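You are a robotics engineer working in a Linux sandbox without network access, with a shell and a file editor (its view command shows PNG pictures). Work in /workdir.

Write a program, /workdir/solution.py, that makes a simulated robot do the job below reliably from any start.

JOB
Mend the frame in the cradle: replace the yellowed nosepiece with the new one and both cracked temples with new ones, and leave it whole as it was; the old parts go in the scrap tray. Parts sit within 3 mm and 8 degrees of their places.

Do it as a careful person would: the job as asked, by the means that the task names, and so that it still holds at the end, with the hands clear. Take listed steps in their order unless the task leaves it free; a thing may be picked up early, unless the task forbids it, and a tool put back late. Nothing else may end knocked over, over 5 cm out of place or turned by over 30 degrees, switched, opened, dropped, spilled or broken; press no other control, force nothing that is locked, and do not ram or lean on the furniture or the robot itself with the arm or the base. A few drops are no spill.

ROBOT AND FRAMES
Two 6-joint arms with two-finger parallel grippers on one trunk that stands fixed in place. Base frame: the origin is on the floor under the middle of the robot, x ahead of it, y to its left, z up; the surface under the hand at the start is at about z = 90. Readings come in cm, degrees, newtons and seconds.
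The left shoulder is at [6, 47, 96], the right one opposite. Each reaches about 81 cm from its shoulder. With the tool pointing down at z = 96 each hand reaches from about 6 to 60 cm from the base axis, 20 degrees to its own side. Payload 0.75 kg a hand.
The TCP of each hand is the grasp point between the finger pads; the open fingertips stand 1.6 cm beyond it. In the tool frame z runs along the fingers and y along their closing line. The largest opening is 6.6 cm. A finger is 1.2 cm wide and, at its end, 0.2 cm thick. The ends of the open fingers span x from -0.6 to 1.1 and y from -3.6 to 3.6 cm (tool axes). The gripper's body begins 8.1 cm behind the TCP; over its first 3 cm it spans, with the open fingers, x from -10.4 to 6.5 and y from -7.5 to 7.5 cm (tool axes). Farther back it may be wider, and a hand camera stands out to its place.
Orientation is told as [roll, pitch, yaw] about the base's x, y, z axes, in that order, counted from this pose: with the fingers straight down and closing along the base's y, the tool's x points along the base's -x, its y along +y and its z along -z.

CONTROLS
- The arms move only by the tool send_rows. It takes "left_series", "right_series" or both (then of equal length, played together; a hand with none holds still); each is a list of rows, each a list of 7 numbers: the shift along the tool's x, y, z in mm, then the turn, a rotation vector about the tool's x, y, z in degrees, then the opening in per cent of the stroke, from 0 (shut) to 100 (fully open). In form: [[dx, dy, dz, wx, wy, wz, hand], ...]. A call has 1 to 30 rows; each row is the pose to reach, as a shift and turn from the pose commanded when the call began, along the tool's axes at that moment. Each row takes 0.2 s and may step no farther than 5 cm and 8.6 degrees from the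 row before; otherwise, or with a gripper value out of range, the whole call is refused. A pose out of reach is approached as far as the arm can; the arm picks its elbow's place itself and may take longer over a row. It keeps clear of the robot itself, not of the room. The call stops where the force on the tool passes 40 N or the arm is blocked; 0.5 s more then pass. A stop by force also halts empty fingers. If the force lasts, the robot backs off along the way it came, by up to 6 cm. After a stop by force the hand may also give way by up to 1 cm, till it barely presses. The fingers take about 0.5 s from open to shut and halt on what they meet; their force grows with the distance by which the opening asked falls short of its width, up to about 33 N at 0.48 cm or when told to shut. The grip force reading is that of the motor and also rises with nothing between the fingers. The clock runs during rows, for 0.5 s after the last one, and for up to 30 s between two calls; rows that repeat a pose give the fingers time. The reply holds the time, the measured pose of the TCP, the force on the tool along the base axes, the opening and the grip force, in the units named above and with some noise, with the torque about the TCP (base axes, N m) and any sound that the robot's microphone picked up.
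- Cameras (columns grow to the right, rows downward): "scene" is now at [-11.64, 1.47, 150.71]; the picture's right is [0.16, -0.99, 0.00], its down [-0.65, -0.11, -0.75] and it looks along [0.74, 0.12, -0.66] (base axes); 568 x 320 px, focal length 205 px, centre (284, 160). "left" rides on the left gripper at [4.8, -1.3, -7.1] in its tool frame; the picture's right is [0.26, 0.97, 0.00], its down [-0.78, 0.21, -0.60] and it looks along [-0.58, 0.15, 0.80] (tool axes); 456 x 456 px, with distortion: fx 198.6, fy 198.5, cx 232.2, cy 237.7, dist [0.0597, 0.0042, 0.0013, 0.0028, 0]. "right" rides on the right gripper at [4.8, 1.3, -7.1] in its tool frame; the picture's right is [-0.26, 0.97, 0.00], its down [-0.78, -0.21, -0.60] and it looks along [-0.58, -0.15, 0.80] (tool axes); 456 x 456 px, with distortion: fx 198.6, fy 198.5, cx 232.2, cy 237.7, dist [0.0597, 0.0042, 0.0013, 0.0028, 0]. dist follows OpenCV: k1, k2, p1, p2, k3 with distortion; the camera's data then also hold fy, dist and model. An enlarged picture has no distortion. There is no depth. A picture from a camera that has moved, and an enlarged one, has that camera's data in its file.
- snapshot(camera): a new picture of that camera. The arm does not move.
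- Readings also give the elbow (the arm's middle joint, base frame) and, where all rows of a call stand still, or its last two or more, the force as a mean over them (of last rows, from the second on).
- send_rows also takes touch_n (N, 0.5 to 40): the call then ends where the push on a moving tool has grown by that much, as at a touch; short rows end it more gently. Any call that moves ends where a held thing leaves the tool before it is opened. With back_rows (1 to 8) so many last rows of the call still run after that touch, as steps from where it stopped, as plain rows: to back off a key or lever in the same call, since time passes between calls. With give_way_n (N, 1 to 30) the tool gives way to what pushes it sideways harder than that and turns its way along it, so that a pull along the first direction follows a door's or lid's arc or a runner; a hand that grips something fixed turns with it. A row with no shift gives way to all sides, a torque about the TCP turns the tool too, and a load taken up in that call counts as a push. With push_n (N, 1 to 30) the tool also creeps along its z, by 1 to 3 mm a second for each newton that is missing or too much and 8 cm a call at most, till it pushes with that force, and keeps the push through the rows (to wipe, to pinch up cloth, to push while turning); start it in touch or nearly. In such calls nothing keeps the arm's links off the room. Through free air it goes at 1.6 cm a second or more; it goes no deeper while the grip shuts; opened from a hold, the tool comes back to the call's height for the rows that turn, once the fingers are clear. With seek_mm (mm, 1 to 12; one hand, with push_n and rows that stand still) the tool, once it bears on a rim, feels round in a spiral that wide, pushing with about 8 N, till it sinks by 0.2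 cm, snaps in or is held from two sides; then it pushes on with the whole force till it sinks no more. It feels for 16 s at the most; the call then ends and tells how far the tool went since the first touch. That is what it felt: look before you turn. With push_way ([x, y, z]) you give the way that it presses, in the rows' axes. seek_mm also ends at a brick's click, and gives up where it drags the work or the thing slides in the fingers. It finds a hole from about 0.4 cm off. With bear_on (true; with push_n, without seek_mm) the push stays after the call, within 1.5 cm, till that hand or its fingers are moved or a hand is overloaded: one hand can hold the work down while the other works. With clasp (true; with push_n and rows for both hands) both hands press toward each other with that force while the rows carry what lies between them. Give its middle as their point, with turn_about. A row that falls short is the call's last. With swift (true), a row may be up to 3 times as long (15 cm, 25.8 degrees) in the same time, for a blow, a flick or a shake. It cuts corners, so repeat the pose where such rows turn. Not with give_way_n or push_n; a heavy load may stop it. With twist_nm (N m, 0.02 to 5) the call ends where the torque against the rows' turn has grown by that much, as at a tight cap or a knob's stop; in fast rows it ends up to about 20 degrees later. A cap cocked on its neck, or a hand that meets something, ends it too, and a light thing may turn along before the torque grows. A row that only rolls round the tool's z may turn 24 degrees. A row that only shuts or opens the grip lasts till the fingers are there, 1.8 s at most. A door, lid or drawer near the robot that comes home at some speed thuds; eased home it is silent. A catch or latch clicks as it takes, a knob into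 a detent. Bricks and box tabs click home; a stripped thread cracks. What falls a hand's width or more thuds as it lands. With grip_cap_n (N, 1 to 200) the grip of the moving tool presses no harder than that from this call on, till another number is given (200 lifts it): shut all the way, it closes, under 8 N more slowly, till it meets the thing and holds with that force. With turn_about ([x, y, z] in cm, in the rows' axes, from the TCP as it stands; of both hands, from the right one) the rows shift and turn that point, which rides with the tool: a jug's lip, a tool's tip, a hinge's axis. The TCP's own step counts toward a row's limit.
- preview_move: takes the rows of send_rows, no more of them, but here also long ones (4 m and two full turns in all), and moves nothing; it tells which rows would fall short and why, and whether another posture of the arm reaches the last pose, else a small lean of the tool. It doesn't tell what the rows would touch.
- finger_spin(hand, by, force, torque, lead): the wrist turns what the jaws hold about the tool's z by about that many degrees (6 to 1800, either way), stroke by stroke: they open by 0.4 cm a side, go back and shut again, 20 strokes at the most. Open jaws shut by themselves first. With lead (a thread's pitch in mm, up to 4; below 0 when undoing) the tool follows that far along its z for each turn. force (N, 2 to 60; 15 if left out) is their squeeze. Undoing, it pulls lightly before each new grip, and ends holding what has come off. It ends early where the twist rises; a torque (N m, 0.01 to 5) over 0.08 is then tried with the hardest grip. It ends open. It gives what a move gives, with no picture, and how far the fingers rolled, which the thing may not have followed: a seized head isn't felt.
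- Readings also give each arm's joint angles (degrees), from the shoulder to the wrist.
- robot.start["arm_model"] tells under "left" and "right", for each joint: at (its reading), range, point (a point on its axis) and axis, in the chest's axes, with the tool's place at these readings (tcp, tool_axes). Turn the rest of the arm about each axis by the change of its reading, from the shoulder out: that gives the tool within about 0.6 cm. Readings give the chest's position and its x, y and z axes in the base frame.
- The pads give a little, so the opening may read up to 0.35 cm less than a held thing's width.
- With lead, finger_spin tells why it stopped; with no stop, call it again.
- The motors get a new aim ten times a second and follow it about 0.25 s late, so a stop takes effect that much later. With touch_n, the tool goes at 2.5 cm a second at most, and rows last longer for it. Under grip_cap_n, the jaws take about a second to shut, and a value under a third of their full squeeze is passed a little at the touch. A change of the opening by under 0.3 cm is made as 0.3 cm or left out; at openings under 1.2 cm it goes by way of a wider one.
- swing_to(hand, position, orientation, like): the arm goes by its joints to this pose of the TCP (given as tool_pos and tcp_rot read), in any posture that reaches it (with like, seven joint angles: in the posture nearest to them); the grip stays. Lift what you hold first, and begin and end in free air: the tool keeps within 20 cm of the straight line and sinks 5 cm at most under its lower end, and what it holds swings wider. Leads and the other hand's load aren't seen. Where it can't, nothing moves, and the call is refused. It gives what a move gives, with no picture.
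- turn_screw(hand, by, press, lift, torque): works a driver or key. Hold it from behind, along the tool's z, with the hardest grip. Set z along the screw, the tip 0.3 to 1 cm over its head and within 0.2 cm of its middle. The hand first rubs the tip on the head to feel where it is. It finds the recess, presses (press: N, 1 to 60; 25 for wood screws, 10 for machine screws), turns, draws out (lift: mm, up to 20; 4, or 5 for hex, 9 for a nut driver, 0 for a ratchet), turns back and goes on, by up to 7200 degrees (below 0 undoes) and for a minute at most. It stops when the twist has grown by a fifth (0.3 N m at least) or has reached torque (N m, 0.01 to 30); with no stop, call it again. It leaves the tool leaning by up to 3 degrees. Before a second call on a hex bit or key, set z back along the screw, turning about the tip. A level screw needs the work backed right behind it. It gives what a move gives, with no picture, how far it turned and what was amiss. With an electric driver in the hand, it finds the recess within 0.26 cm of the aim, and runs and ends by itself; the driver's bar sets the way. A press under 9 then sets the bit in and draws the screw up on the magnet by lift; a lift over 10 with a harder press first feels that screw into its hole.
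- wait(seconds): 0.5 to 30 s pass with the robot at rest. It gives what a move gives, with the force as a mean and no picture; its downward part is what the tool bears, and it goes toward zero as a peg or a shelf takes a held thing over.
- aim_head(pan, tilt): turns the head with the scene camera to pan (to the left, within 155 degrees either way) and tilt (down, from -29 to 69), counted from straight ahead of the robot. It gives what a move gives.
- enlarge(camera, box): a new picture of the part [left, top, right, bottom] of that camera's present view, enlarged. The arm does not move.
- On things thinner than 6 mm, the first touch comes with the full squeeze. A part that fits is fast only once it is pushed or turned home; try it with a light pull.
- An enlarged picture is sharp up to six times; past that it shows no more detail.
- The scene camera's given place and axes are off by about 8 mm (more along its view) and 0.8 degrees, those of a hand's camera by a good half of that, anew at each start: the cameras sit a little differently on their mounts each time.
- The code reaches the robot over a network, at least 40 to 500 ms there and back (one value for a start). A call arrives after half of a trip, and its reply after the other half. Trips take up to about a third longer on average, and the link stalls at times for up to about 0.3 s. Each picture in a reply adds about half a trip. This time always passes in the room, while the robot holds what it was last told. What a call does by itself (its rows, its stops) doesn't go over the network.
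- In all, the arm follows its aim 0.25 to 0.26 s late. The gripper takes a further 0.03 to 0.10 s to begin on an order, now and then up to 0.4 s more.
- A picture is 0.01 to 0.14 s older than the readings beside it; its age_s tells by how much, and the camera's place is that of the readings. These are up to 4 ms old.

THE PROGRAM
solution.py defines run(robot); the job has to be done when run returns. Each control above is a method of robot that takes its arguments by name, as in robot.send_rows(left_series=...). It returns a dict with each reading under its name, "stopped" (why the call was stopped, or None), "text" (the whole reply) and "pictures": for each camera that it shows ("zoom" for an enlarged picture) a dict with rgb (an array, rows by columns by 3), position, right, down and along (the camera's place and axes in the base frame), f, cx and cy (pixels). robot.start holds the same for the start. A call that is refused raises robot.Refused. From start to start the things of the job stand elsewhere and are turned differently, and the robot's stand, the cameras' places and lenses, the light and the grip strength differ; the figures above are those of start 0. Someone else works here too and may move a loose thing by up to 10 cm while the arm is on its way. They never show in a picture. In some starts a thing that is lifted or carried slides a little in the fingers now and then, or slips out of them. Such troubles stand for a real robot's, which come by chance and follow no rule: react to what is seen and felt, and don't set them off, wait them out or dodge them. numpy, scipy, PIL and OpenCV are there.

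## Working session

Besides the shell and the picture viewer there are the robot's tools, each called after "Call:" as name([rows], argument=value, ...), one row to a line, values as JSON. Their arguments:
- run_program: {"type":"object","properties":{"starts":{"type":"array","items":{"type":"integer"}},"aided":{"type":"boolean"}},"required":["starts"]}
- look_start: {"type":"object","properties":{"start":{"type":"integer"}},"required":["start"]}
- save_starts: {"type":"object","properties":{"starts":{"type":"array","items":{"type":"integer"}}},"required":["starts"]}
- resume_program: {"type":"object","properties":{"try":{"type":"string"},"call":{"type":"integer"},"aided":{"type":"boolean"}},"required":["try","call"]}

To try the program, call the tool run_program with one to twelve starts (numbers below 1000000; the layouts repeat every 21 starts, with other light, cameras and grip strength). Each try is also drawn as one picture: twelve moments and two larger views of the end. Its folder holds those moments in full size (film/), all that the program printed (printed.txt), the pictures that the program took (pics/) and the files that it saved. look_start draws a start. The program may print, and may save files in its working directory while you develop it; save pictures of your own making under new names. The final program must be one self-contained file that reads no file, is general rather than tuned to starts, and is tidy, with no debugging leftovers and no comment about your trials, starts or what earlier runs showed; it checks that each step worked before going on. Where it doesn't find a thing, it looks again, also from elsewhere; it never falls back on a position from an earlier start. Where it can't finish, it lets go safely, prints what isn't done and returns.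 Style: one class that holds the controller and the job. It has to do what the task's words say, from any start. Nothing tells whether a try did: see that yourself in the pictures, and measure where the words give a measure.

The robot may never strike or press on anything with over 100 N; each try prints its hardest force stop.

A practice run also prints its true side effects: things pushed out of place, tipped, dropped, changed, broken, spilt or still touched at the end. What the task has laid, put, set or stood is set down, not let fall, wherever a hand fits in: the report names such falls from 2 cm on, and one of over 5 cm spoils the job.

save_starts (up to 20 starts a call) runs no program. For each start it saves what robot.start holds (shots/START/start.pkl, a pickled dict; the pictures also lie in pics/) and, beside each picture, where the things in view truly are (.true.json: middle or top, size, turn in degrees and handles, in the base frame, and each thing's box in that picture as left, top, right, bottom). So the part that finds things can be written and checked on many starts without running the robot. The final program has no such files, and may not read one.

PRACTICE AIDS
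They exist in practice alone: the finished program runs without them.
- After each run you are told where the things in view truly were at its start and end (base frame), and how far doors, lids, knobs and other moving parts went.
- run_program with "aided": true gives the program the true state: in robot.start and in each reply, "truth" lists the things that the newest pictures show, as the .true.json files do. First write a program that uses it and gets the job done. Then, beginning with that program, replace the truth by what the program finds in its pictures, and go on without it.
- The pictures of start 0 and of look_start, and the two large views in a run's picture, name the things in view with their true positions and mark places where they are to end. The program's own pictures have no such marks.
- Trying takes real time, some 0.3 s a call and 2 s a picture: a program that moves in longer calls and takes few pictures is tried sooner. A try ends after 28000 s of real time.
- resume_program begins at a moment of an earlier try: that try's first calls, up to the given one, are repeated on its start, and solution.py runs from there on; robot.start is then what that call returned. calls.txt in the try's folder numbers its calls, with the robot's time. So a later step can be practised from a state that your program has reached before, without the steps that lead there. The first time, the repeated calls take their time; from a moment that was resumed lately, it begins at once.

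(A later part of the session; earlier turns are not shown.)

Call:
run_program(starts=[149,152,153,157,159,160,161,162,163,164,165,166])

```text
start 149: the program ran to its end; ended at 720 s after 396 calls; force stops 0; side effects: none; picture: runs/048_start149/film.png
truly, at the start (base frame, cm): glasses front middle [40.0, 19.0, 91.8], turned -90.0 degrees; new nosepiece middle [47.2, 28.2, 90.6], turned -128.0 degrees; new temple middle [44.5, 2.5, 97.9], turned -82.0 degrees; new temple middle [45.2, -2.2, 97.9], turned -82.0 degrees; yellowed nosepiece middle [40.2, 19.0, 92.6], turned -90.0 degrees; cracked temple middle [39.9, 25.4, 98.9], turned -90.0 degrees; cracked temple middle [39.9, 12.7, 98.9], turned -90.0 degrees; scrap tray top [39.5, 37.5, 90.4], turned -90.0 degrees; scrap tray middle [39.5, 37.5, 91.7], turned -90.0 degrees; optical screwdriver middle [54.7, 37.4, 90.5], turned -84.0 degrees; black glasses case lid middle [57.0, 56.0, 94.6], turned to -0.0 degrees (shut 0.0, open 105.0); glasses case middle [57.0, 56.0, 91.4], turned -90.0 degrees; nose pad pliers middle [64.7, 28.1, 90.5], turned 80.0 degrees; right bench top drawer middle [41.6, 18.0, 77.3], slid to -0.0 (shut 0.0, open 29.0); nose pad pliers arm middle [66.7, 27.4, 90.5], turned to -0.0 degrees (shut 0.0, open 25.0); spares board middle [41.4, -0.3, 91.7], turned -82.0 degrees
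truly, at the end (base frame, cm): glasses front middle [40.0, 18.9, 91.8], turned -89.0 degrees; new nosepiece middle [40.2, 18.9, 92.6], turned -89.0 degrees; new temple middle [39.8, 25.3, 98.9], turned -89.0 degrees; new temple middle [40.0, 12.6, 98.9], turned -89.0 degrees; yellowed nosepiece middle [35.9, 34.8, 91.2], turned -88.0 degrees; cracked temple middle [39.3, 37.4, 90.6], turned -97.0 degrees; cracked temple middle [40.0, 40.0, 90.9], turned -106.0 degrees; scrap tray top [39.6, 37.6, 90.4], turned -90.0 degrees; scrap tray middle [39.6, 37.6, 91.7], turned -90.0 degrees; optical screwdriver middle [54.7, 37.4, 90.5], turned -84.0 degrees; black glasses case lid middle [57.0, 56.0, 94.6], turned to -0.0 degrees (shut 0.0, open 105.0)
truly, parts that move: black glasses case lid turns from 0 (shut) to 105 (open) degrees: -0 at the start, -0 to -0 on the way, -0 at the end; right bench top drawer slides from 0 (shut) to 290 (open) mm: -0 at the start, -0 to -0 on the way, -0 at the end; nose pad pliers arm turns from 0 (shut) to 25 (open) degrees: -0 at the start, -0 to -0 on the way, -0 at the end; blue round glasses left temple turns from 85 (shut) to 0 (open) degrees: 0 at the start, 0 to 0 on the way, 0 at the end; right bench third drawer slides from 0 (shut) to 290 (open) mm: 0 at the start, 0 to 0 on the way, 0 at the end; blue round glasses right temple turns from 85 (shut) to 0 (open) degrees: 0 at the start, 0 to 0 on the way, 0 at the end; frame warmer mode dial turns from 0 (shut) to 100 (open) degrees: 0 at the start, 0 to 0 on the way, 0 at the end

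start 152: the program ran to its end; ended at 557 s after 368 calls; force stops 0; side effects: none; picture: runs/048_start152/film.png
truly, at the start (base frame, cm): glasses front middle [40.0, -1.0, 91.8], turned -90.0 degrees; new nosepiece middle [30.0, -17.0, 90.6], turned 85.0 degrees; new temple middle [43.7, -19.7, 97.9], turned -94.0 degrees; new temple middle [43.3, -24.5, 97.9], turned -94.0 degrees; yellowed nosepiece middle [40.2, -1.0, 92.6], turned -90.0 degrees; cracked temple middle [39.9, 5.4, 98.9], turned -90.0 degrees; cracked temple middle [39.9, -7.3, 98.9], turned -90.0 degrees; scrap tray top [39.5, 17.5, 90.4], turned -90.0 degrees; spares board middle [39.9, -21.8, 91.7], turned -94.0 degrees; scrap tray middle [39.5, 17.5, 91.7], turned -90.0 degrees; blue round glasses left temple middle [55.4, -14.5, 92.9], turned to 0.0 degrees (shut 85.0, open 0.0); optical screwdriver middle [54.7, 17.4, 90.5], turned -84.0 degrees; glasses middle [62.0, -22.0, 92.5], turned 0.0 degrees; job tray middle [62.0, -14.0, 92.1], turned 0.0 degrees; right bench top drawer middle [41.6, -2.0, 77.3], slid to -0.0 (shut 0.0, open 29.0); blue round glasses right temple middle [68.6, -14.5, 92.9], turned to 0.0 degrees (shut 85.0, open 0.0)
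truly, at the end (base frame, cm): glasses front middle [40.0, -0.9, 91.8], turned -90.0 degrees; new nosepiece middle [40.1, -0.9, 92.6], turned -90.0 degrees; new temple middle [39.8, 5.4, 98.9], turned -89.0 degrees; new temple middle [39.8, -7.3, 98.9], turned -91.0 degrees; yellowed nosepiece middle [40.9, 17.9, 91.4], turned -107.0 degrees; cracked temple middle [39.7, 17.9, 90.6], turned 103.0 degrees; cracked temple middle [39.7, 17.8, 91.1], turned 156.0 degrees; scrap tray top [39.5, 17.6, 90.4], turned -90.0 degrees; spares board middle [39.9, -21.8, 91.7], turned -94.0 degrees; scrap tray middle [39.5, 17.6, 91.7], turned -90.0 degrees; black glasses case lid middle [57.0, 36.0, 94.6], turned to -0.0 degrees (shut 0.0, open 105.0); glasses case middle [57.0, 36.0, 91.4], turned -90.0 degrees; glasses middle [54.0, 57.4, 92.1], turned -84.0 degrees; optical screwdriver middle [54.7, 17.4, 90.5], turned -84.0 degrees; blue round glasses left temple middle [55.4, -14.5, 92.9], turned to 0.0 degrees (shut 85.0, open 0.0)
truly, parts that move: blue round glasses left temple turns from 85 (shut) to 0 (open) degrees: 0 at the start, 0 to 0 on the way, 0 at the end; right bench top drawer slides from 0 (shut) to 290 (open) mm: -0 at the start, -0 to -0 on the way, -0 at the end; blue round glasses right temple turns from 85 (shut) to 0 (open) degrees: 0 at the start, 0 to 0 on the way, 0 at the end; black glasses case lid turns from 0 (shut) to 105 (open) degrees: -0 at the start, -0 to -0 on the way, -0 at the end; right bench third drawer slides from 0 (shut) to 290 (open) mm: 0 at the start, 0 to 0 on the way, 0 at the end; nose pad pliers arm turns from 0 (shut) to 25 (open) degrees: -0 at the start, -0 to -0 on the way, -0 at the end; black round glasses right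 temple turns from 85 (shut) to 0 (open) degrees: 0 at the start, 0 to 0 on the way, 0 at the end; frame warmer mode dial turns from 0 (shut) to 100 (open) degrees: 0 at the start, 0 to 0 on the way, 0 at the end

start 153: the program ran to its end; ended at 635 s after 499 calls; force stops 0; side effects: none; picture: runs/048_start153/film.png
truly, at the start (base frame, cm): glasses front middle [45.0, 19.0, 91.8], turned -90.0 degrees; new nosepiece middle [35.3, 17.3, 90.6], turned -32.0 degrees; new temple middle [44.3, 5.3, 97.9], turned -84.0 degrees; new temple middle [44.8, 0.5, 97.9], turned -84.0 degrees; yellowed nosepiece middle [45.2, 19.0, 92.6], turned -90.0 degrees; cracked temple middle [44.9, 25.4, 98.9], turned -90.0 degrees; cracked temple middle [44.9, 12.7, 98.9], turned -90.0 degrees; scrap tray top [44.5, 37.5, 90.4], turned -90.0 degrees; scrap tray middle [44.5, 37.5, 91.7], turned -90.0 degrees; optical screwdriver middle [59.7, 37.4, 90.5], turned -84.0 degrees; black glasses case lid middle [62.0, 56.0, 94.6], turned to -0.0 degrees (shut 0.0, open 105.0); glasses case middle [62.0, 56.0, 91.4], turned -90.0 degrees; nose pad pliers middle [69.7, 28.1, 90.5], turned 80.0 degrees; right bench top drawer middle [46.6, 18.0, 77.3], slid to -0.0 (shut 0.0, open 29.0); nose pad pliers arm middle [71.7, 27.4, 90.5], turned to -0.0 degrees (shut 0.0, open 25.0); spares board middle [41.0, 2.5, 91.7], turned -84.0 degrees
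truly, at the end (base frame, cm): glasses front middle [45.0, 19.1, 91.8], turned -91.0 degrees; new nosepiece middle [37.2, 15.0, 90.6], turned -121.0 degrees; new temple middle [45.0, 25.4, 98.9], turned -90.0 degrees; new temple middle [44.7, 12.7, 98.9], turned -92.0 degrees; yellowed nosepiece middle [44.4, 35.8, 91.1], turned -92.0 degrees; cracked temple middle [44.5, 37.8, 90.6], turned 124.0 degrees; cracked temple middle [45.4, 40.5, 90.6], turned 169.0 degrees; scrap tray top [44.2, 37.6, 90.4], turned -90.0 degrees; scrap tray middle [44.2, 37.6, 91.7], turned -90.0 degrees; optical screwdriver middle [59.7, 37.4, 90.5], turned -84.0 degrees
truly, parts that move: black glasses case lid turns from 0 (shut) to 105 (open) degrees: -0 at the start, -0 to -0 on the way, -0 at the end; right bench top drawer slides from 0 (shut) to 290 (open) mm: -0 at the start, -0 to -0 on the way, -0 at the end; nose pad pliers arm turns from 0 (shut) to 25 (open) degrees: -0 at the start, -0 to -0 on the way, -0 at the end; blue round glasses left temple turns from 85 (shut) to 0 (open) degrees: 0 at the start, 0 to 0 on the way, 0 at the end; right bench third drawer slides from 0 (shut) to 290 (open) mm: 0 at the start, 0 to 0 on the way, 0 at the end; blue round glasses right temple turns from 85 (shut) to 0 (open) degrees: 0 at the start, 0 to 0 on the way, 0 at the end; frame warmer mode dial turns from 0 (shut) to 100 (open) degrees: 0 at the start, 0 to 0 on the way, 0 at the end
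the new nosepiece isn't seen well in the hand
the new nosepiece isn't seen well in the hand
the new nosepiece isn't seen well in the hand
the new nosepiece isn't seen well in the hand
Not done: the new nosepiece isn't fitted.

start 157: the program ran to its end; ended at 585 s after 376 calls; force stops 0; side effects: none; picture: runs/048_start157/film.png
truly, at the start (base frame, cm): glasses front middle [40.0, -1.0, 91.8], turned -90.0 degrees; new nosepiece middle [28.2, -1.5, 90.6], turned -15.0 degrees; new temple middle [43.9, -16.9, 97.9], turned -78.0 degrees; new temple middle [44.9, -21.6, 97.9], turned -78.0 degrees; yellowed nosepiece middle [40.1, -1.0, 92.6], turned -90.0 degrees; cracked temple middle [39.9, 5.3, 98.9], turned -90.0 degrees; cracked temple middle [39.9, -7.4, 98.9], turned -90.0 degrees; scrap tray top [39.5, 17.5, 90.4], turned -90.0 degrees; scrap tray middle [39.5, 17.5, 91.7], turned -90.0 degrees; optical screwdriver middle [54.7, 17.4, 90.5], turned -84.0 degrees; right bench top drawer middle [41.6, -2.0, 77.3], slid to -0.0 (shut 0.0, open 29.0); spares board middle [40.9, -19.9, 91.7], turned -78.0 degrees; black glasses case lid middle [57.0, 36.0, 94.6], turned to -0.0 degrees (shut 0.0, open 105.0); blue round glasses left temple middle [55.4, -14.5, 92.9], turned to 0.0 degrees (shut 85.0, open 0.0); nose pad pliers middle [64.7, 8.1, 90.5], turned 80.0 degrees; glasses case middle [57.0, 36.0, 91.4], turned -90.0 degrees
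truly, at the end (base frame, cm): glasses front middle [40.0, -1.0, 91.8], turned -89.0 degrees; new nosepiece middle [40.1, -0.9, 92.6], turned -93.0 degrees; new temple middle [39.8, 5.4, 98.9], turned -89.0 degrees; new temple middle [39.9, -7.3, 98.9], turned -91.0 degrees; yellowed nosepiece middle [39.6, 17.6, 91.2], turned 80.0 degrees; cracked temple middle [40.6, 17.1, 90.6], turned 75.0 degrees; cracked temple middle [39.5, 14.9, 90.9], turned 73.0 degrees; scrap tray top [39.5, 17.5, 90.4], turned -90.0 degrees; spares board middle [40.9, -20.0, 91.7], turned -79.0 degrees; scrap tray middle [39.5, 17.5, 91.7], turned -90.0 degrees; black glasses case lid middle [57.0, 36.0, 94.6], turned to -0.0 degrees (shut 0.0, open 105.0); glasses case middle [57.0, 36.0, 91.4], turned -90.0 degrees; glasses middle [54.0, 57.4, 92.1], turned -84.0 degrees
truly, parts that move: right bench top drawer slides from 0 (shut) to 290 (open) mm: -0 at the start, -0 to -0 on the way, -0 at the end; black glasses case lid turns from 0 (shut) to 105 (open) degrees: -0 at the start, -0 to -0 on the way, -0 at the end; blue round glasses left temple turns from 85 (shut) to 0 (open) degrees: 0 at the start, 0 to 0 on the way, 0 at the end; right bench third drawer slides from 0 (shut) to 290 (open) mm: 0 at the start, 0 to 0 on the way, 0 at the end; nose pad pliers arm turns from 0 (shut) to 25 (open) degrees: -0 at the start, -0 to -0 on the way, -0 at the end; blue round glasses right temple turns from 85 (shut) to 0 (open) degrees: 0 at the start, 0 to 0 on the way, 0 at the end; black round glasses right temple turns from 85 (shut) to 0 (open) degrees: 0 at the start, 0 to 0 on the way, 0 at the end; frame warmer mode dial turns from 0 (shut) to 100 (open) degrees: 0 at the start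, 0 to 0 on the way, 0 at the end
the new nosepiece isn't where it was seen

start 159: the program ran to its end; ended at 498 s after 346 calls; force stops 0; side effects: none; picture: runs/048_start159/film.png
truly, at the start (base frame, cm): glasses front middle [45.0, -6.0, 91.8], turned -90.0 degrees; new nosepiece middle [35.0, -13.7, 90.6], turned -80.0 degrees; new temple middle [45.6, -22.7, 97.9], turned -78.0 degrees; new temple middle [46.6, -27.4, 97.9], turned -78.0 degrees; cracked temple middle [44.9, 0.4, 98.9], turned -90.0 degrees; cracked temple middle [44.9, -12.3, 98.9], turned -90.0 degrees; scrap tray top [44.5, 12.5, 90.4], turned -90.0 degrees; scrap tray middle [44.5, 12.5, 91.7], turned -90.0 degrees; optical screwdriver middle [59.7, 12.4, 90.5], turned -84.0 degrees; spares board middle [42.6, -25.7, 91.7], turned -78.0 degrees; right bench top drawer middle [46.6, -7.0, 77.3], slid to -0.0 (shut 0.0, open 29.0)
truly, at the end (base frame, cm): glasses front middle [44.9, -6.0, 91.8], turned -90.0 degrees; new nosepiece middle [45.1, -6.0, 92.6], turned -90.0 degrees; new temple middle [44.8, 0.4, 98.9], turned -91.0 degrees; new temple middle [44.8, -12.3, 98.9], turned -90.0 degrees; yellowed nosepiece middle [44.8, 12.5, 91.4], turned 106.0 degrees; cracked temple middle [44.9, 13.7, 90.6], turned 151.0 degrees; cracked temple middle [45.0, 12.2, 90.6], turned 132.0 degrees; scrap tray top [44.5, 12.5, 90.4], turned -91.0 degrees; spares board middle [42.5, -25.8, 91.7], turned -78.0 degrees; scrap tray middle [44.5, 12.5, 91.7], turned -91.0 degrees; black glasses case lid middle [62.0, 31.0, 94.6], turned to -0.0 degrees (shut 0.0, open 105.0)
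truly, parts that move: right bench top drawer slides from 0 (shut) to 290 (open) mm: -0 at the start, -0 to -0 on the way, -0 at the end; black glasses case lid turns from 0 (shut) to 105 (open) degrees: -0 at the start, -0 to -0 on the way, -0 at the end; frame warmer mode dial turns from 0 (shut) to 100 (open) degrees: 0 at the start, 0 to 0 on the way, 0 at the end; blue round glasses left temple turns from 85 (shut) to 0 (open) degrees: 0 at the start, 0 to 0 on the way, 0 at the end; right bench third drawer slides from 0 (shut) to 290 (open) mm: 0 at the start, 0 to 0 on the way, 0 at the end; nose pad pliers arm turns from 0 (shut) to 25 (open) degrees: -0 at the start, -0 to -0 on the way, -0 at the end; blue round glasses right temple turns from 85 (shut) to 0 (open) degrees: 0 at the start, 0 to 0 on the way, 0 at the end

start 160: the program ran to its end; ended at 726 s after 499 calls; force stops 0; side effects: none; picture: runs/048_start160/film.png
truly, at the start (base frame, cm): glasses front middle [40.0, -1.0, 91.8], turned -90.0 degrees; new nosepiece middle [28.6, -4.8, 90.6], turned 22.0 degrees; new temple middle [44.5, -14.2, 97.9], turned -70.0 degrees; new temple middle [46.2, -18.7, 97.9], turned -70.0 degrees; yellowed nosepiece middle [40.2, -1.0, 92.6], turned -90.0 degrees; cracked temple middle [39.9, 5.4, 98.9], turned -90.0 degrees; cracked temple middle [39.9, -7.3, 98.9], turned -90.0 degrees; scrap tray top [39.5, 17.5, 90.4], turned -90.0 degrees; scrap tray middle [39.5, 17.5, 91.7], turned -90.0 degrees; optical screwdriver middle [54.7, 17.4, 90.5], turned -84.0 degrees; spares board middle [42.0, -17.7, 91.7], turned -70.0 degrees; right bench top drawer middle [41.6, -2.0, 77.3], slid to -0.0 (shut 0.0, open 29.0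); black glasses case lid middle [57.0, 36.0, 94.6], turned to -0.0 degrees (shut 0.0, open 105.0); blue round glasses left temple middle [55.4, -14.5, 92.9], turned to 0.0 degrees (shut 85.0, open 0.0); nose pad pliers middle [64.7, 8.1, 90.5], turned 80.0 degrees; glasses case middle [57.0, 36.0, 91.4], turned -90.0 degrees
truly, at the end (base frame, cm): glasses front middle [39.9, -1.1, 91.8], turned -90.0 degrees; new nosepiece middle [40.1, -1.1, 92.6], turned -90.0 degrees; new temple middle [39.8, 5.3, 98.9], turned -90.0 degrees; new temple middle [39.8, -7.4, 98.9], turned -89.0 degrees; yellowed nosepiece middle [39.5, -3.9, 92.7], turned -10.0 degrees; cracked temple middle [39.8, 17.6, 90.6], turned 119.0 degrees; cracked temple middle [39.9, 20.1, 90.9], turned -139.0 degrees; scrap tray top [39.6, 17.6, 90.4], turned -90.0 degrees; scrap tray middle [39.6, 17.6, 91.7], turned -90.0 degrees; spares board middle [42.1, -17.8, 91.7], turned -70.0 degrees; black glasses case lid middle [57.0, 36.0, 94.6], turned to -0.0 degrees (shut 0.0, open 105.0); glasses case middle [57.0, 36.0, 91.4], turned -90.0 degrees; glasses middle [54.0, 57.4, 92.1], turned -84.0 degrees; optical screwdriver middle [54.7, 17.4, 90.5], turned -84.0 degrees
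truly, parts that move: right bench top drawer slides from 0 (shut) to 290 (open) mm: -0 at the start, -0 to -0 on the way, -0 at the end; black glasses case lid turns from 0 (shut) to 105 (open) degrees: -0 at the start, -0 to -0 on the way, -0 at the end; blue round glasses left temple turns from 85 (shut) to 0 (open) degrees: 0 at the start, 0 to 0 on the way, 0 at the end; right bench third drawer slides from 0 (shut) to 290 (open) mm: 0 at the start, 0 to 0 on the way, 0 at the end; nose pad pliers arm turns from 0 (shut) to 25 (open) degrees: -0 at the start, -0 to -0 on the way, -0 at the end; blue round glasses right temple turns from 85 (shut) to 0 (open) degrees: 0 at the start, 0 to 0 on the way, 0 at the end; frame warmer mode dial turns from 0 (shut) to 100 (open) degrees: 0 at the start, 0 to 0 on the way, 0 at the end
the yellowed nosepiece slipped out of the left hand
the yellowed nosepiece isn't found
the yellowed nosepiece isn't found
the yellowed nosepiece isn't found
Not done: the yellowed nosepiece isn't in the scrap tray.

start 161: the program ran to its end; ended at 597 s after 378 calls; force stops 1, the hardest at 40 N; side effects: none; picture: runs/048_start161/film.png
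truly, at the start (base frame, cm): glasses front middle [40.0, 19.0, 91.8], turned -90.0 degrees; new nosepiece middle [29.4, -0.3, 90.6], turned -87.0 degrees; new temple middle [44.0, 5.0, 97.9], turned -76.0 degrees; new temple middle [45.1, 0.4, 97.9], turned -76.0 degrees; yellowed nosepiece middle [40.2, 19.0, 92.6], turned -90.0 degrees; cracked temple middle [39.9, 25.4, 98.9], turned -90.0 degrees; cracked temple middle [39.9, 12.7, 98.9], turned -90.0 degrees; scrap tray top [39.5, 37.5, 90.4], turned -90.0 degrees; scrap tray middle [39.5, 37.5, 91.7], turned -90.0 degrees; optical screwdriver middle [54.7, 37.4, 90.5], turned -84.0 degrees; spares board middle [41.1, 1.8, 91.7], turned -76.0 degrees; blue round glasses left temple middle [55.4, 5.5, 92.9], turned to 0.0 degrees (shut 85.0, open 0.0); right bench top drawer middle [41.6, 18.0, 77.3], slid to -0.0 (shut 0.0, open 29.0); nose pad pliers middle [64.7, 28.1, 90.5], turned 80.0 degrees; nose pad pliers arm middle [66.7, 27.4, 90.5], turned to -0.0 degrees (shut 0.0, open 25.0); black glasses case lid middle [57.0, 56.0, 94.6], turned to -0.0 degrees (shut 0.0, open 105.0)
truly, at the end (base frame, cm): glasses front middle [40.0, 19.0, 91.8], turned -91.0 degrees; new nosepiece middle [40.1, 18.9, 92.6], turned -91.0 degrees; new temple middle [40.0, 25.3, 98.9], turned -90.0 degrees; new temple middle [39.7, 12.6, 98.9], turned -91.0 degrees; yellowed nosepiece middle [38.7, 36.6, 91.1], turned -100.0 degrees; cracked temple middle [39.3, 36.4, 90.6], turned 71.0 degrees; cracked temple middle [39.1, 33.4, 90.9], turned 11.0 degrees; scrap tray top [39.9, 37.5, 90.4], turned -90.0 degrees; scrap tray middle [39.9, 37.5, 91.7], turned -90.0 degrees; optical screwdriver middle [54.7, 37.4, 90.5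], turned -84.0 degrees; black glasses case lid middle [57.0, 56.0, 94.6], turned to -0.0 degrees (shut 0.0, open 105.0); glasses case middle [57.0, 56.0, 91.4], turned -90.0 degrees
truly, parts that move: blue round glasses left temple turns from 85 (shut) to 0 (open) degrees: 0 at the start, 0 to 0 on the way, 0 at the end; right bench top drawer slides from 0 (shut) to 290 (open) mm: -0 at the start, -0 to -0 on the way, -0 at the end; nose pad pliers arm turns from 0 (shut) to 25 (open) degrees: -0 at the start, -0 to -0 on the way, -0 at the end; black glasses case lid turns from 0 (shut) to 105 (open) degrees: -0 at the start, -0 to -0 on the way, -0 at the end; right bench third drawer slides from 0 (shut) to 290 (open) mm: 0 at the start, 0 to 0 on the way, 0 at the end; blue round glasses right temple turns from 85 (shut) to 0 (open) degrees: 0 at the start, 0 to 0 on the way, 0 at the end
the cracked left temple can't be laid in the scrap tray

start 162: the program ran to its end; ended at 562 s after 360 calls; force stops 0; side effects: none; picture: runs/048_start162/film.png
truly, at the start (base frame, cm): glasses front middle [40.0, -1.0, 91.8], turned -90.0 degrees; new nosepiece middle [50.2, -11.6, 90.6], turned 72.0 degrees; new temple middle [39.1, -15.1, 97.9], turned -83.0 degrees; new temple middle [39.7, -19.8, 97.9], turned -83.0 degrees; cracked temple middle [39.9, 5.3, 98.9], turned -90.0 degrees; cracked temple middle [39.9, -7.4, 98.9], turned -90.0 degrees; scrap tray top [39.5, 17.5, 90.4], turned -90.0 degrees; scrap tray middle [39.5, 17.5, 91.7], turned -90.0 degrees; spares board middle [35.9, -17.9, 91.7], turned -83.0 degrees; blue round glasses left temple middle [55.4, -14.5, 92.9], turned to 0.0 degrees (shut 85.0, open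 0.0); optical screwdriver middle [54.7, 17.4, 90.5], turned -84.0 degrees; right bench top drawer middle [41.6, -2.0, 77.3], slid to -0.0 (shut 0.0, open 29.0); job tray middle [62.0, -14.0, 92.1], turned 0.0 degrees; glasses middle [62.0, -22.0, 92.5], turned 0.0 degrees; nose pad pliers middle [64.7, 8.1, 90.5], turned 80.0 degrees; nose pad pliers arm middle [66.7, 7.4, 90.5], turned to -0.0 degrees (shut 0.0, open 25.0)
truly, at the end (base frame, cm): glasses front middle [40.0, -1.0, 91.8], turned -89.0 degrees; new nosepiece middle [40.1, -1.0, 92.6], turned -89.0 degrees; new temple middle [39.7, 5.4, 98.9], turned -90.0 degrees; new temple middle [40.0, -7.3, 98.9], turned -90.0 degrees; yellowed nosepiece middle [39.3, 17.7, 91.4], turned -84.0 degrees; cracked temple middle [39.7, 17.2, 90.6], turned 91.0 degrees; cracked temple middle [39.7, 20.0, 90.9], turned -142.0 degrees; scrap tray top [39.3, 17.6, 90.4], turned -91.0 degrees; spares board middle [35.8, -17.8, 91.7], turned -82.0 degrees; scrap tray middle [39.3, 17.6, 91.7], turned -91.0 degrees; black glasses case lid middle [57.0, 36.0, 94.6], turned to -0.0 degrees (shut 0.0, open 105.0); glasses case middle [57.0, 36.0, 91.4], turned -90.0 degrees; glasses middle [54.0, 57.4, 92.1], turned -84.0 degrees; optical screwdriver middle [54.7, 17.4, 90.5], turned -84.0 degrees
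truly, parts that move: blue round glasses left temple turns from 85 (shut) to 0 (open) degrees: 0 at the start, 0 to 0 on the way, 0 at the end; right bench top drawer slides from 0 (shut) to 290 (open) mm: -0 at the start, -0 to -0 on the way, -0 at the end; nose pad pliers arm turns from 0 (shut) to 25 (open) degrees: -0 at the start, -0 to -0 on the way, -0 at the end; black glasses case lid turns from 0 (shut) to 105 (open) degrees: -0 at the start, -0 to -0 on the way, -0 at the end; right bench third drawer slides from 0 (shut) to 290 (open) mm: 0 at the start, 0 to 0 on the way, 0 at the end; blue round glasses right temple turns from 85 (shut) to 0 (open) degrees: 0 at the start, 0 to 0 on the way, 0 at the end; black round glasses right temple turns from 85 (shut) to 0 (open) degrees: 0 at the start, 0 to 0 on the way, 0 at the end; frame warmer mode dial turns from 0 (shut) to 100 (open) degrees: 0 at the start, 0 to 0 on the way, 0 at the end

start 163: the program ran to its end; ended at 495 s after 336 calls; force stops 0; side effects: none; picture: runs/048_start163/film.png
truly, at the start (base frame, cm): glasses front middle [40.0, -1.0, 91.8], turned -90.0 degrees; new temple middle [39.8, -16.1, 97.9], turned -69.0 degrees; new temple middle [41.5, -20.6, 97.9], turned -69.0 degrees; cracked temple middle [39.9, 5.3, 98.9], turned -90.0 degrees; cracked temple middle [39.9, -7.4, 98.9], turned -90.0 degrees; scrap tray top [39.5, 17.5, 90.4], turned -90.0 degrees; scrap tray middle [39.5, 17.5, 91.7], turned -90.0 degrees; optical screwdriver middle [54.7, 17.4, 90.5], turned -84.0 degrees; spares board middle [37.3, -19.7, 91.7], turned -69.0 degrees; right bench top drawer middle [41.6, -2.0, 77.3], slid to -0.0 (shut 0.0, open 29.0); black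 glasses case lid middle [57.0, 36.0, 94.6], turned to -0.0 degrees (shut 0.0, open 105.0); blue round glasses left temple middle [55.4, -14.5, 92.9], turned to 0.0 degrees (shut 85.0, open 0.0); nose pad pliers middle [64.7, 8.1, 90.5], turned 80.0 degrees; glasses case middle [57.0, 36.0, 91.4], turned -90.0 degrees
truly, at the end (base frame, cm): glasses front middle [40.0, -1.1, 91.8], turned -89.0 degrees; new nosepiece middle [40.1, -1.1, 92.6], turned -89.0 degrees; new temple middle [39.8, 5.3, 98.9], turned -90.0 degrees; new temple middle [39.9, -7.4, 98.9], turned -90.0 degrees; yellowed nosepiece middle [39.6, 17.1, 91.4], turned 99.0 degrees; cracked temple middle [39.7, 18.1, 90.6], turned 75.0 degrees; cracked temple middle [39.3, 19.8, 90.9], turned -127.0 degrees; scrap tray top [39.5, 16.9, 90.4], turned -90.0 degrees; spares board middle [37.3, -19.7, 91.7], turned -70.0 degrees; scrap tray middle [39.5, 16.9, 91.7], turned -90.0 degrees; black glasses case lid middle [57.0, 36.0, 94.6], turned to -0.0 degrees (shut 0.0, open 105.0); glasses case middle [57.0, 36.0, 91.4], turned -90.0 degrees; glasses middle [54.0, 57.4, 92.1], turned -84.0 degrees; optical screwdriver middle [54.7, 17.4, 90.5], turned -84.0 degrees; blue round glasses left temple middle [55.4, -14.5, 92.9], turned to 0.0 degrees (shut 85.0, open 0.0)
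truly, parts that move: right bench top drawer slides from 0 (shut) to 290 (open) mm: -0 at the start, -0 to -0 on the way, -0 at the end; black glasses case lid turns from 0 (shut) to 105 (open) degrees: -0 at the start, -0 to -0 on the way, -0 at the end; blue round glasses left temple turns from 85 (shut) to 0 (open) degrees: 0 at the start, 0 to 0 on the way, 0 at the end; right bench third drawer slides from 0 (shut) to 290 (open) mm: 0 at the start, 0 to 0 on the way, 0 at the end; nose pad pliers arm turns from 0 (shut) to 25 (open) degrees: -0 at the start, -0 to -0 on the way, -0 at the end; black round glasses right temple turns from 85 (shut) to 0 (open) degrees: 0 at the start, 0 to 0 on the way, 0 at the end; frame warmer mode dial turns from 0 (shut) to 100 (open) degrees: 0 at the start, 0 to 0 on the way, 0 at the end; blue round glasses right temple turns from 85 (shut) to 0 (open) degrees: 0 at the start, 0 to 0 on the way, 0 at the end

start 164: the program ran to its end; ended at 554 s after 364 calls; force stops 0; side effects: none; picture: runs/048_start164/film.png
truly, at the start (base frame, cm): glasses front middle [40.0, 14.0, 91.8], turned -90.0 degrees; new nosepiece middle [46.0, 4.2, 90.6], turned -70.0 degrees; new temple middle [41.3, -5.8, 97.9], turned -89.0 degrees; new temple middle [41.4, -10.6, 97.9], turned -89.0 degrees; yellowed nosepiece middle [40.2, 14.0, 92.6], turned -90.0 degrees; cracked temple middle [39.9, 20.4, 98.9], turned -90.0 degrees; cracked temple middle [39.9, 7.7, 98.9], turned -90.0 degrees; scrap tray top [39.5, 32.5, 90.4], turned -90.0 degrees; scrap tray middle [39.5, 32.5, 91.7], turned -90.0 degrees; optical screwdriver middle [54.7, 32.4, 90.5], turned -84.0 degrees; black glasses case lid middle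 [57.0, 51.0, 94.6], turned to -0.0 degrees (shut 0.0, open 105.0); right bench top drawer middle [41.6, 13.0, 77.3], slid to -0.0 (shut 0.0, open 29.0); glasses case middle [57.0, 51.0, 91.4], turned -90.0 degrees; nose pad pliers middle [64.7, 23.1, 90.5], turned 80.0 degrees; nose pad pliers arm middle [66.7, 22.4, 90.5], turned to -0.0 degrees (shut 0.0, open 25.0); spares board middle [37.8, -8.2, 91.7], turned -89.0 degrees
truly, at the end (base frame, cm): glasses front middle [40.0, 14.1, 91.8], turned -90.0 degrees; new nosepiece middle [40.1, 14.1, 92.6], turned -90.0 degrees; new temple middle [39.9, 20.4, 98.9], turned -89.0 degrees; new temple middle [39.9, 7.7, 98.9], turned -90.0 degrees; yellowed nosepiece middle [35.9, 32.2, 91.2], turned 115.0 degrees; cracked temple middle [39.4, 32.4, 90.6], turned -93.0 degrees; cracked temple middle [40.0, 35.3, 90.9], turned -106.0 degrees; scrap tray top [39.7, 32.4, 90.4], turned -90.0 degrees; scrap tray middle [39.7, 32.4, 91.7], turned -90.0 degrees; optical screwdriver middle [54.7, 32.4, 90.5], turned -84.0 degrees; black glasses case lid middle [57.0, 51.0, 94.6], turned to -0.0 degrees (shut 0.0, open 105.0); spares board middle [37.8, -8.2, 91.7], turned -90.0 degrees; glasses case middle [57.0, 51.0, 91.4], turned -90.0 degrees
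truly, parts that move: black glasses case lid turns from 0 (shut) to 105 (open) degrees: -0 at the start, -0 to -0 on the way, -0 at the end; right bench top drawer slides from 0 (shut) to 290 (open) mm: -0 at the start, -0 to -0 on the way, -0 at the end; nose pad pliers arm turns from 0 (shut) to 25 (open) degrees: -0 at the start, -0 to -0 on the way, -0 at the end; blue round glasses left temple turns from 85 (shut) to 0 (open) degrees: 0 at the start, 0 to 0 on the way, 0 at the end; right bench third drawer slides from 0 (shut) to 290 (open) mm: 0 at the start, 0 to 0 on the way, 0 at the end; blue round glasses right temple turns from 85 (shut) to 0 (open) degrees: 0 at the start, 0 to 0 on the way, 0 at the end; frame warmer mode dial turns from 0 (shut) to 100 (open) degrees: 0 at the start, 0 to 0 on the way, 0 at the end

start 165: the program ran to its end; ended at 495 s after 352 calls; force stops 0; side effects: none; picture: runs/048_start165/film.png
truly, at the start (base frame, cm): glasses front middle [40.0, 19.0, 91.8], turned -90.0 degrees; new nosepiece middle [34.5, -7.3, 90.6], turned -108.0 degrees; new temple middle [41.6, 5.4, 97.9], turned -97.0 degrees; new temple middle [41.0, 0.6, 97.9], turned -97.0 degrees; yellowed nosepiece middle [40.2, 19.0, 92.6], turned -90.0 degrees; cracked temple middle [39.9, 25.4, 98.9], turned -90.0 degrees; cracked temple middle [39.9, 12.7, 98.9], turned -90.0 degrees; scrap tray top [39.5, 37.5, 90.4], turned -90.0 degrees; scrap tray middle [39.5, 37.5, 91.7], turned -90.0 degrees; optical screwdriver middle [54.7, 37.4, 90.5], turned -84.0 degrees; spares board middle [37.7, 3.5, 91.7], turned -97.0 degrees; blue round glasses left temple middle [55.4, 5.5, 92.9], turned to 0.0 degrees (shut 85.0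, open 0.0); right bench top drawer middle [41.6, 18.0, 77.3], slid to -0.0 (shut 0.0, open 29.0); black glasses case lid middle [57.0, 56.0, 94.6], turned to -0.0 degrees (shut 0.0, open 105.0); nose pad pliers middle [64.7, 28.1, 90.5], turned 80.0 degrees
truly, at the end (base frame, cm): glasses front middle [40.0, 19.0, 91.8], turned -89.0 degrees; new nosepiece middle [40.2, 19.0, 92.6], turned -89.0 degrees; new temple middle [39.8, 25.3, 98.9], turned -88.0 degrees; new temple middle [40.0, 12.7, 98.9], turned -89.0 degrees; yellowed nosepiece middle [39.5, 39.8, 91.2], turned 79.0 degrees; cracked temple middle [39.4, 37.2, 90.6], turned -79.0 degrees; cracked temple middle [39.8, 39.9, 90.8], turned -93.0 degrees; scrap tray top [39.5, 37.6, 90.4], turned -90.0 degrees; scrap tray middle [39.5, 37.6, 91.7], turned -90.0 degrees; optical screwdriver middle [54.7, 37.4, 90.5], turned -84.0 degrees; black glasses case lid middle [57.0, 56.0, 94.6], turned to -0.0 degrees (shut 0.0, open 105.0)
truly, parts that move: blue round glasses left temple turns from 85 (shut) to 0 (open) degrees: 0 at the start, 0 to 0 on the way, 0 at the end; right bench top drawer slides from 0 (shut) to 290 (open) mm: -0 at the start, -0 to -0 on the way, -0 at the end; black glasses case lid turns from 0 (shut) to 105 (open) degrees: -0 at the start, -0 to -0 on the way, -0 at the end; right bench third drawer slides from 0 (shut) to 290 (open) mm: 0 at the start, 0 to 0 on the way, 0 at the end; blue round glasses right temple turns from 85 (shut) to 0 (open) degrees: 0 at the start, 0 to 0 on the way, 0 at the end; nose pad pliers arm turns from 0 (shut) to 25 (open) degrees: -0 at the start, -0 to -0 on the way, -0 at the end; frame warmer mode dial turns from 0 (shut) to 100 (open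) degrees: 0 at the start, 0 to 0 on the way, 0 at the end

start 166: the program ran to its end; ended at 638 s after 372 calls; force stops 0; side effects: none; picture: runs/048_start166/film.png
truly, at the start (base frame, cm): glasses front middle [40.0, 9.0, 91.8], turned -90.0 degrees; new nosepiece middle [49.5, 4.2, 90.6], turned 10.0 degrees; new temple middle [40.2, -10.1, 97.9], turned -98.0 degrees; new temple middle [39.6, -14.8, 97.9], turned -98.0 degrees; yellowed nosepiece middle [40.2, 9.0, 92.6], turned -90.0 degrees; cracked temple middle [39.9, 15.4, 98.9], turned -90.0 degrees; cracked temple middle [39.9, 2.7, 98.9], turned -90.0 degrees; scrap tray top [39.5, 27.5, 90.4], turned -90.0 degrees; scrap tray middle [39.5, 27.5, 91.7], turned -90.0 degrees; optical screwdriver middle [54.7, 27.4, 90.5], turned -84.0 degrees; black glasses case lid middle [57.0, 46.0, 94.6], turned to -0.0 degrees (shut 0.0, open 105.0); glasses case middle [57.0, 46.0, 91.4], turned -90.0 degrees; nose pad pliers middle [64.7, 18.1, 90.5], turned 80.0 degrees; nose pad pliers arm middle [66.7, 17.4, 90.5], turned to -0.0 degrees (shut 0.0, open 25.0); right bench top drawer middle [41.6, 8.0, 77.3], slid to -0.0 (shut 0.0, open 29.0); frame warmer mode dial middle [73.8, 41.0, 95.8], turned to 0.0 degrees (shut 0.0, open 100.0)
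truly, at the end (base frame, cm): glasses front middle [40.0, 9.1, 91.8], turned -91.0 degrees; new nosepiece middle [40.1, 9.1, 92.6], turned -91.0 degrees; new temple middle [40.0, 15.4, 98.9], turned -90.0 degrees; new temple middle [39.7, 2.7, 98.9], turned -91.0 degrees; yellowed nosepiece middle [40.3, 26.4, 91.2], turned 105.0 degrees; cracked temple middle [39.2, 27.5, 90.6], turned -93.0 degrees; cracked temple middle [39.5, 30.4, 90.9], turned -105.0 degrees; scrap tray top [39.7, 27.4, 90.4], turned -90.0 degrees; scrap tray middle [39.7, 27.4, 91.7], turned -90.0 degrees; spares board middle [36.3, -12.0, 91.7], turned -98.0 degrees; black glasses case lid middle [57.0, 46.0, 94.6], turned to -0.0 degrees (shut 0.0, open 105.0); optical screwdriver middle [54.7, 27.4, 90.5], turned -84.0 degrees; glasses case middle [57.0, 46.0, 91.4], turned -90.0 degrees
truly, parts that move: black glasses case lid turns from 0 (shut) to 105 (open) degrees: -0 at the start, -0 to -0 on the way, -0 at the end; nose pad pliers arm turns from 0 (shut) to 25 (open) degrees: -0 at the start, -0 to -0 on the way, -0 at the end; right bench top drawer slides from 0 (shut) to 290 (open) mm: -0 at the start, -0 to -0 on the way, -0 at the end; frame warmer mode dial turns from 0 (shut) to 100 (open) degrees: 0 at the start, 0 to 0 on the way, 0 at the end; blue round glasses left temple turns from 85 (shut) to 0 (open) degrees: 0 at the start, 0 to 0 on the way, 0 at the end; blue round glasses right temple turns from 85 (shut) to 0 (open) degrees: 0 at the start, 0 to 0 on the way, 0 at the end; right bench third drawer slides from 0 (shut) to 290 (open) mm: 0 at the start, 0 to 0 on the way, 0 at the end
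```

```bash
cd /workdir; python3 dev/rep.py 48; echo; grep -n -v "^    bear\|  locate\|  travel" runs/048_start153/log.txt | sed -n '/FETCH new nose/,$p' | head -70 | cut -c1-200
```

```text
048_start149 (no nosepiece#22) |pull:l,lv1.9 g0.86 pop@6 drop0.7 |pull:l,lv1.4 g0.76 pop@8 drop1.0 |pull:l,lv1.6 g2.12 pop@10 drop0.8 (no nosepiece#188) (no nosepiece#189) (no nosepiece#190) (no nosepiece#194) (no nosepiece#195) (no nosepiece#196) (no nosepiece#198) (no nosepiece#205) (no nosepiece#207) (no nosepiece#208) (no nosepiece#210) g1.69 |pick#223 ins(4)#259 snap@-15 g0.32 |pick#298 snap@-12 ins(4)#337 g0.32 |pick#353 snap@-6 ins(4)#392 END 396 calls cpu 40
048_start152 |pull:l,lv1.2 g0.75 pop@4 drop0.5 |pull:l,lv1.4 g0.66 pop@8 drop1.1 |pull:l,lv1.8 g1.97 pop@20 drop0.9 g1.68 |pick#189 aside g1.79 |pick#207 ins(4)#247 snap@-12 g0.32 |pick#279 snap@-12 ins(4)#315 g0.32 |pick#331 snap@-6 ins(4)#364 END 368 calls cpu 49
048_start153 |pull:l,lv1.9 g0.8 pop@-17 drop1.1 |pull:l,lv1.4 g0.75 pop@8 drop0.4 |pull:l,lv1.8 g2.1 pop@-23 drop0.4 g1.75 |pick#186 [!! the new nosepiece isn't seen well in the hand] [!! the new nosepiece isn't seen well in the hand] [!! the new nosepiece isn't seen well in the hand] [!! the new nosepiece isn't seen well in the hand] g0.33 |pick#380 snap@-9 ins(24)#413 g0.33 |pick#430 snap@-9 ins(7)#495 [!! Not done: the new nosepiece isn't fitted.] END 499 calls cpu 56
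048_start157 |pull:l,lv1.2 g0.74 pop@6 drop0.8 |pull:l,lv1.3 g0.67 pop@4 drop1.1 |pull:l,lv2.0 g2.11 pop@-29 drop0.3 (no nosepiece#178) (no nosepiece#183) [!! the new nosepiece isn't where it was seen] g1.82 |pick#202 ins(4)#236 snap@-21 g0.32 |pick#276 snap@-12 ins(4)#312 g0.32 |pick#329 snap@-9 ins(5)#372 END 376 calls cpu 47
048_start159 |pull:l,lv1.2 g0.75 pop@-17 drop0.7 |pull:l,lv1.4 g0.66 pop@6 drop1.0 |pull:l,lv1.6 g1.97 pop@10 drop0.4 g1.75 |pick#182 ins(4)#217 snap@-12 g0.33 |pick#250 snap@-6 ins(4)#285 g0.33 |pick#300 snap@-9 ins(4)#342 END 346 calls cpu 44
048_start160 |pull:l,lv1.2 g0.75 pop@8 drop0.6 |pull:l,lv1.3 g0.66 pop@8 drop0.5 |pull:l,lv1.8 g2.11 pop@8 [STOP#146 the held thing left the tool; the commanded pose] [!! the yellowed nosepiece slipped out of the left hand] [!! the yellowed nosepiece isn't found] [!! the yellowed nosepiece isn't found] [!! the yellowed nosepiece isn't found] g1.8 |pick#291 ins(10)#372 snap@-18 g0.32 |pick#411 snap@-6 ins(4)#443 g0.32 |pick#457 snap@-12 ins(4)#494 [!! Not done: the yellowed nosepiece isn't in the scrap tray.] END 499 calls cpu 48
048_start161 |pull:l,lv1.9 g0.87 pop@-21 (no tray#61) (no tray#62) (no tray#67) (no tray#68) (no tray#73) (no tray#74) [!! the cracked left temple can't be laid in the scrap tray] (no tray#84) drop0.9 |pull:l,lv1.5 g0.65 pop@-14 (no tray#134) drop0.9 |pull:l,lv1.6 g2.14 pop@10 [STOP#175  40 N (] (no tray#185) drop0.2 g1.68 |pick#210 ins(4)#245 snap@-12 g0.31 |pick#283 snap@-9 ins(4)#317 g0.31 |pick#335 snap@-12 ins(4)#374 END 378 calls cpu 39
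048_start162 |pull:l,lv1.2 g0.73 pop@6 drop0.6 |pull:l,lv1.3 g0.65 pop@8 drop0.6 |pull:l,lv1.9 g2.13 pop@-24 drop0.4 g1.67 |pick#181 aside g1.81 |pick#203 ins(4)#236 snap@-12 g0.32 |pick#268 snap@-3 ins(4)#301 g0.32 |pick#319 snap@-12 ins(4)#356 END 360 calls cpu 49
048_start163 |pull:l,lv1.2 g0.75 pop@6 drop0.7 |pull:l,lv1.3 g0.66 pop@-13 drop1.0 |pull:l,lv2.0 g2.11 pop@6 drop0.5 g1.79 |pick#171 ins(4)#208 snap@-21 g0.32 |pick#243 snap@-12 ins(4)#281 g0.32 |pick#296 snap@-12 ins(4)#332 END 336 calls cpu 46
048_start164 |pull:l,lv1.9 g0.85 pop@4 drop0.7 |pull:l,lv1.4 g0.65 pop@6 drop1.3 |pull:l,lv1.9 g2.12 pop@12 drop0.8 g1.71 |pick#180 ins(4)#216 snap@-18 g0.81 |pick#253 snap@-15 ins(5)#294 g0.75 |pick#312 snap@-6 ins(5)#360 END 364 calls cpu 47
048_start165 |pull:l,lv1.9 g0.84 pop@8 drop0.5 |pull:l,lv1.3 g0.67 pop@8 drop0.9 |pull:l,lv1.7 g2.12 pop@10 drop0.2 g1.71 |pick#185 ins(4)#220 snap@-21 g0.75 |pick#256 snap@-12 ins(4)#293 g0.32 |pick#309 snap@-15 ins(4)#348 END 352 calls cpu 38
048_start166 |pull:l,lv1.3 g0.83 pop@6 drop0.9 |pull:l,lv1.4 g0.65 pop@6 drop1.5 |pull:l,lv1.9 g2.16 pop@10 drop0.4 g1.82 |pick#182 aside g1.74 |pick#199 ins(4)#232 snap@-15 g0.83 |pick#270 snap@-9 ins(4)#303 g0.73 |pick#319 snap@-15 ins(5)#368 END 372 calls cpu 54

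126:FETCH new nosepiece left 72 (35.6 16.5 90.6 | 57 20 -180) spot None score 4.0
128:  note 179 new nosepiece True 0.90 164 (35.92 16.93 90.61 | yaw 57 lean 20)
129:FETCH new nosepiece left 72 (35.6 16.4 90.7 | 57 20 -180) spot None score 4.0
131:  note 181 new nosepiece True 0.82 227 (35.91 16.88 90.58 | yaw 57 lean 21)
132:  trim 184 [0.07] -> [ 0.04 -0.07  0.11]
133:  gripped 185 1.75 [ 0.03 -0.05  0.14]
134:MARK pick186 call 186 t 305.2 cpu 21
142:  sight 197 True 0.56 223 w0.00 before [ 0.15 -0.19  2.45] now [ 0.18 -0.2   2.46] [-1.8 -1.6 -0. ]
146:  sight 203 True 0.63 246 w0.00 before [0.06 0.03 1.63] now [ 0.04 -0.01  1.68] [0.7 0.2 0.3]
150:  sight 209 True 0.69 278 w0.00 before [ 0.07 -0.19  0.81] now [ 0.06 -0.19  0.82] [ 1.8 -0.1 -0.7]
151:  trim 216 [0.2  0.09 0.08 0.08 0.14 0.07 0.05] -> [ 0.04 -0.09  1.16]
155:  sight 221 False None before [ 0.04 -0.06 -0.28] now [-0.02  0.02 -0.29] [ 2.5  0.6 -1. ]
159:  sight 225 False None before [-0.02  0.02 -0.29] now [-0.02  0.02 -0.29] [ 2.5  0.6 -1.1]
160:!! the new nosepiece isn't seen well in the hand
171:  sight 241 True 0.63 248 w0.00 before [-0.02  0.13  2.57] now [0.03 0.22 2.64] [-0.   0.4  1.3]
175:  sight 246 False None before [0.17 0.04 1.58] now [0.17 0.03 1.59] [-0.1 -0.1 -0.1]
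179:  sight 250 False None before [0.17 0.03 1.59] now [0.15 0.07 1.58] [-0.1 -0.1 -0.1]
180:!! the new nosepiece isn't seen well in the hand
191:  sight 265 False None before [-0.08  0.03  2.51] now [-0.06  0.03  2.51] [ 0.  -0.  -0.1]
196:  sight 271 True 0.56 223 w0.00 before [-0.07  0.04  2.53] now [-0.15 -0.04  2.47] [-0.4 -0.7 -0.9]
200:  sight 277 True 0.60 235 w0.00 before [-0.07 -0.13  1.56] now [-0.07 -0.15  1.46] [-1.9 -0.5 -0.1]
204:  sight 283 True 0.60 247 w0.00 before [0.07 0.1  0.65] now [0.02 0.13 0.56] [ 1.5  0.9 -0.1]
205:  trim 292 [0.25 0.09 0.09 0.11 0.1  0.1  0.15 0.11] -> [-0.14 -0.02  0.77]
209:  sight 298 True 0.67 274 w0.00 before [-0.18  0.05  0.01] now [-0.15  0.03  0.06] [1.5 1.6 0.1]
210:  trim 306 [0.25 0.15 0.09 0.09 0.06 0.11 0.09 0.05] -> [-0.01 -0.05  0.38]
214:  sight 311 False None before [ 0.03 -0.14 -0.17] now [ 0.02 -0.16 -0.17] [1.3 1.3 0.2]
218:  sight 315 False None before [ 0.02 -0.16 -0.17] now [ 0.02 -0.15 -0.17] [1.3 1.3 0.2]
219:!! the new nosepiece isn't seen well in the hand
230:  sight 331 True 0.55 213 w0.00 before [-0.1   0.21  2.33] now [-0.09  0.24  2.44] [-1.  -0.6 -0. ]
234:  sight 336 False None before [-0.08  0.14  1.74] now [-0.1   0.15  1.77] [-0.1 -0.3  0.1]
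238:  sight 341 True 0.62 238 w0.00 before [-0.1   0.15  1.77] now [0.   0.13 1.74] [ 0.9 -0.3  0.2]
242:  sight 346 False None before [ 0.02 -0.23  0.7 ] now [ 0.03 -0.21  0.68] [-0.   0.1  0.1]
246:  sight 350 False None before [ 0.03 -0.21  0.68] now [ 0.04 -0.21  0.67] [-0.   0.1  0.1]
247:!! the new nosepiece isn't seen well in the hand
252:  let go 360 new nosepiece bench (37.94 13.64 91.00 | yaw -31 lean 30) low 90.32
254:  astray 366 False 0.76 0.06
255:FETCH new left temple left 386 (45.2 3.8 95.8 | -85 62 0) spot None score 1.8
256:FETCH new right temple left 220 (46.1 -0.3 95.5 | 5 46 -0) spot None score 2.6
257:FETCH new right temple left 6 (46.2 -0.3 94.6 | 5 54 -0) spot None score 1.9
258:FETCH new left temple left 648 (45.6 4.4 98.9 | 5 30 -0) spot None score 2.0
259:  note 367 spares board True 0.95 163 (40.85 1.65 90.00 | yaw 5 lean 0)
260:FETCH new right temple left 6 (46.2 -0.3 94.6 | 5 54 0) spot None score 1.9
262:  note 370 spares board True 0.99 194 (40.99 1.55 89.78 | yaw 4 lean 1)
263:FETCH new right temple left 6 (46.4 -0.5 94.3 | 5 54 1) spot None score 1.9
265:  note 372 new right temple True 0.99 170 (45.65 -0.81 91.89 | yaw 4 lean 1)
266:  trim 378 [0.24 0.08] -> [-0.    0.08  0.02]
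267:  gripped 379 0.33 [-0.    0.06  0.04]
268:MARK pick380 call 380 t 509.6 cpu 46
275:  sight 388 True 0.98 327 w0.09 before [ 0.15 -0.04  2.44] now [ 0.1 -0.   2.5] [ 0.6 -0.2 -0.2]
278:  sight 393 True 0.93 316 w0.08 before [-0.11  0.    1.58] now [-0.08  0.03  1.55] [-0.   0.3 -0.2]
281:  sight 398 True 0.95 320 w0.10 before [-0.16 -0.01  0.46] now [-0.17 -0.03  0.47] [ 0.1 -0.2 -0.3]
282:  trim 400 [0.28 0.04] -> [ 0.06 -0.02  1.1 ]
285:  sight 405 True 0.80 271 w0.13 before [ 0.15 -0.07 -0.45] now [ 0.04  0.03 -0.46] [ 1.6 -0.7 -0.8]
286:  enter 405 True
289:   >> 408 heard: snap
292:  let go 410 new right temple seat (46.07 11.57 92.50 | yaw -1 lean 0) low 91.89
293:MARK insert413 call 413 t 538.3 cpu 48
296:  shows 416 new right temple True area 4.32
297:  astray 417 False 0.75 0.16
298:  note 418 spares board True 0.91 162 (40.91 1.52 90.00 | yaw 4 lean 0)
299:FETCH new left temple left 648 (45.7 4.3 98.9 | 4 30 -0) spot None score 1.9
301:  note 421 spares board True 0.98 191 (40.93 1.69 89.73 | yaw 4 lean 0)
302:FETCH new left temple left 648 (45.6 4.4 98.6 | 4 30 1) spot None score 2.0
304:  note 424 new left temple True 0.73 125 (45.32 4.43 91.51 | yaw 4 lean 1)
305:  trim 428 [0.12] -> [0.08 0.11 0.  ]
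306:  gripped 429 0.33 [0.12 0.03 0.  ]
307:MARK pick430 call 430 t 574.8 cpu 50
314:  sight 438 True 0.80 316 w0.14 before [-0.05  0.19  2.28] now [-0.01  0.18  2.3 ] [-0.1  0.8  0.1]
317:  sight 443 True 0.95 367 w0.14 before [ 0.04 -0.01  1.94] now [ 0.06 -0.03  1.92] [-0.3 -0.2  0. ]
320:  sight 448 True 0.95 371 w0.15 before [-0.   -0.1   0.27] now [-0.03 -0.09  0.27] [ 0.  -0.1  0.2]
```

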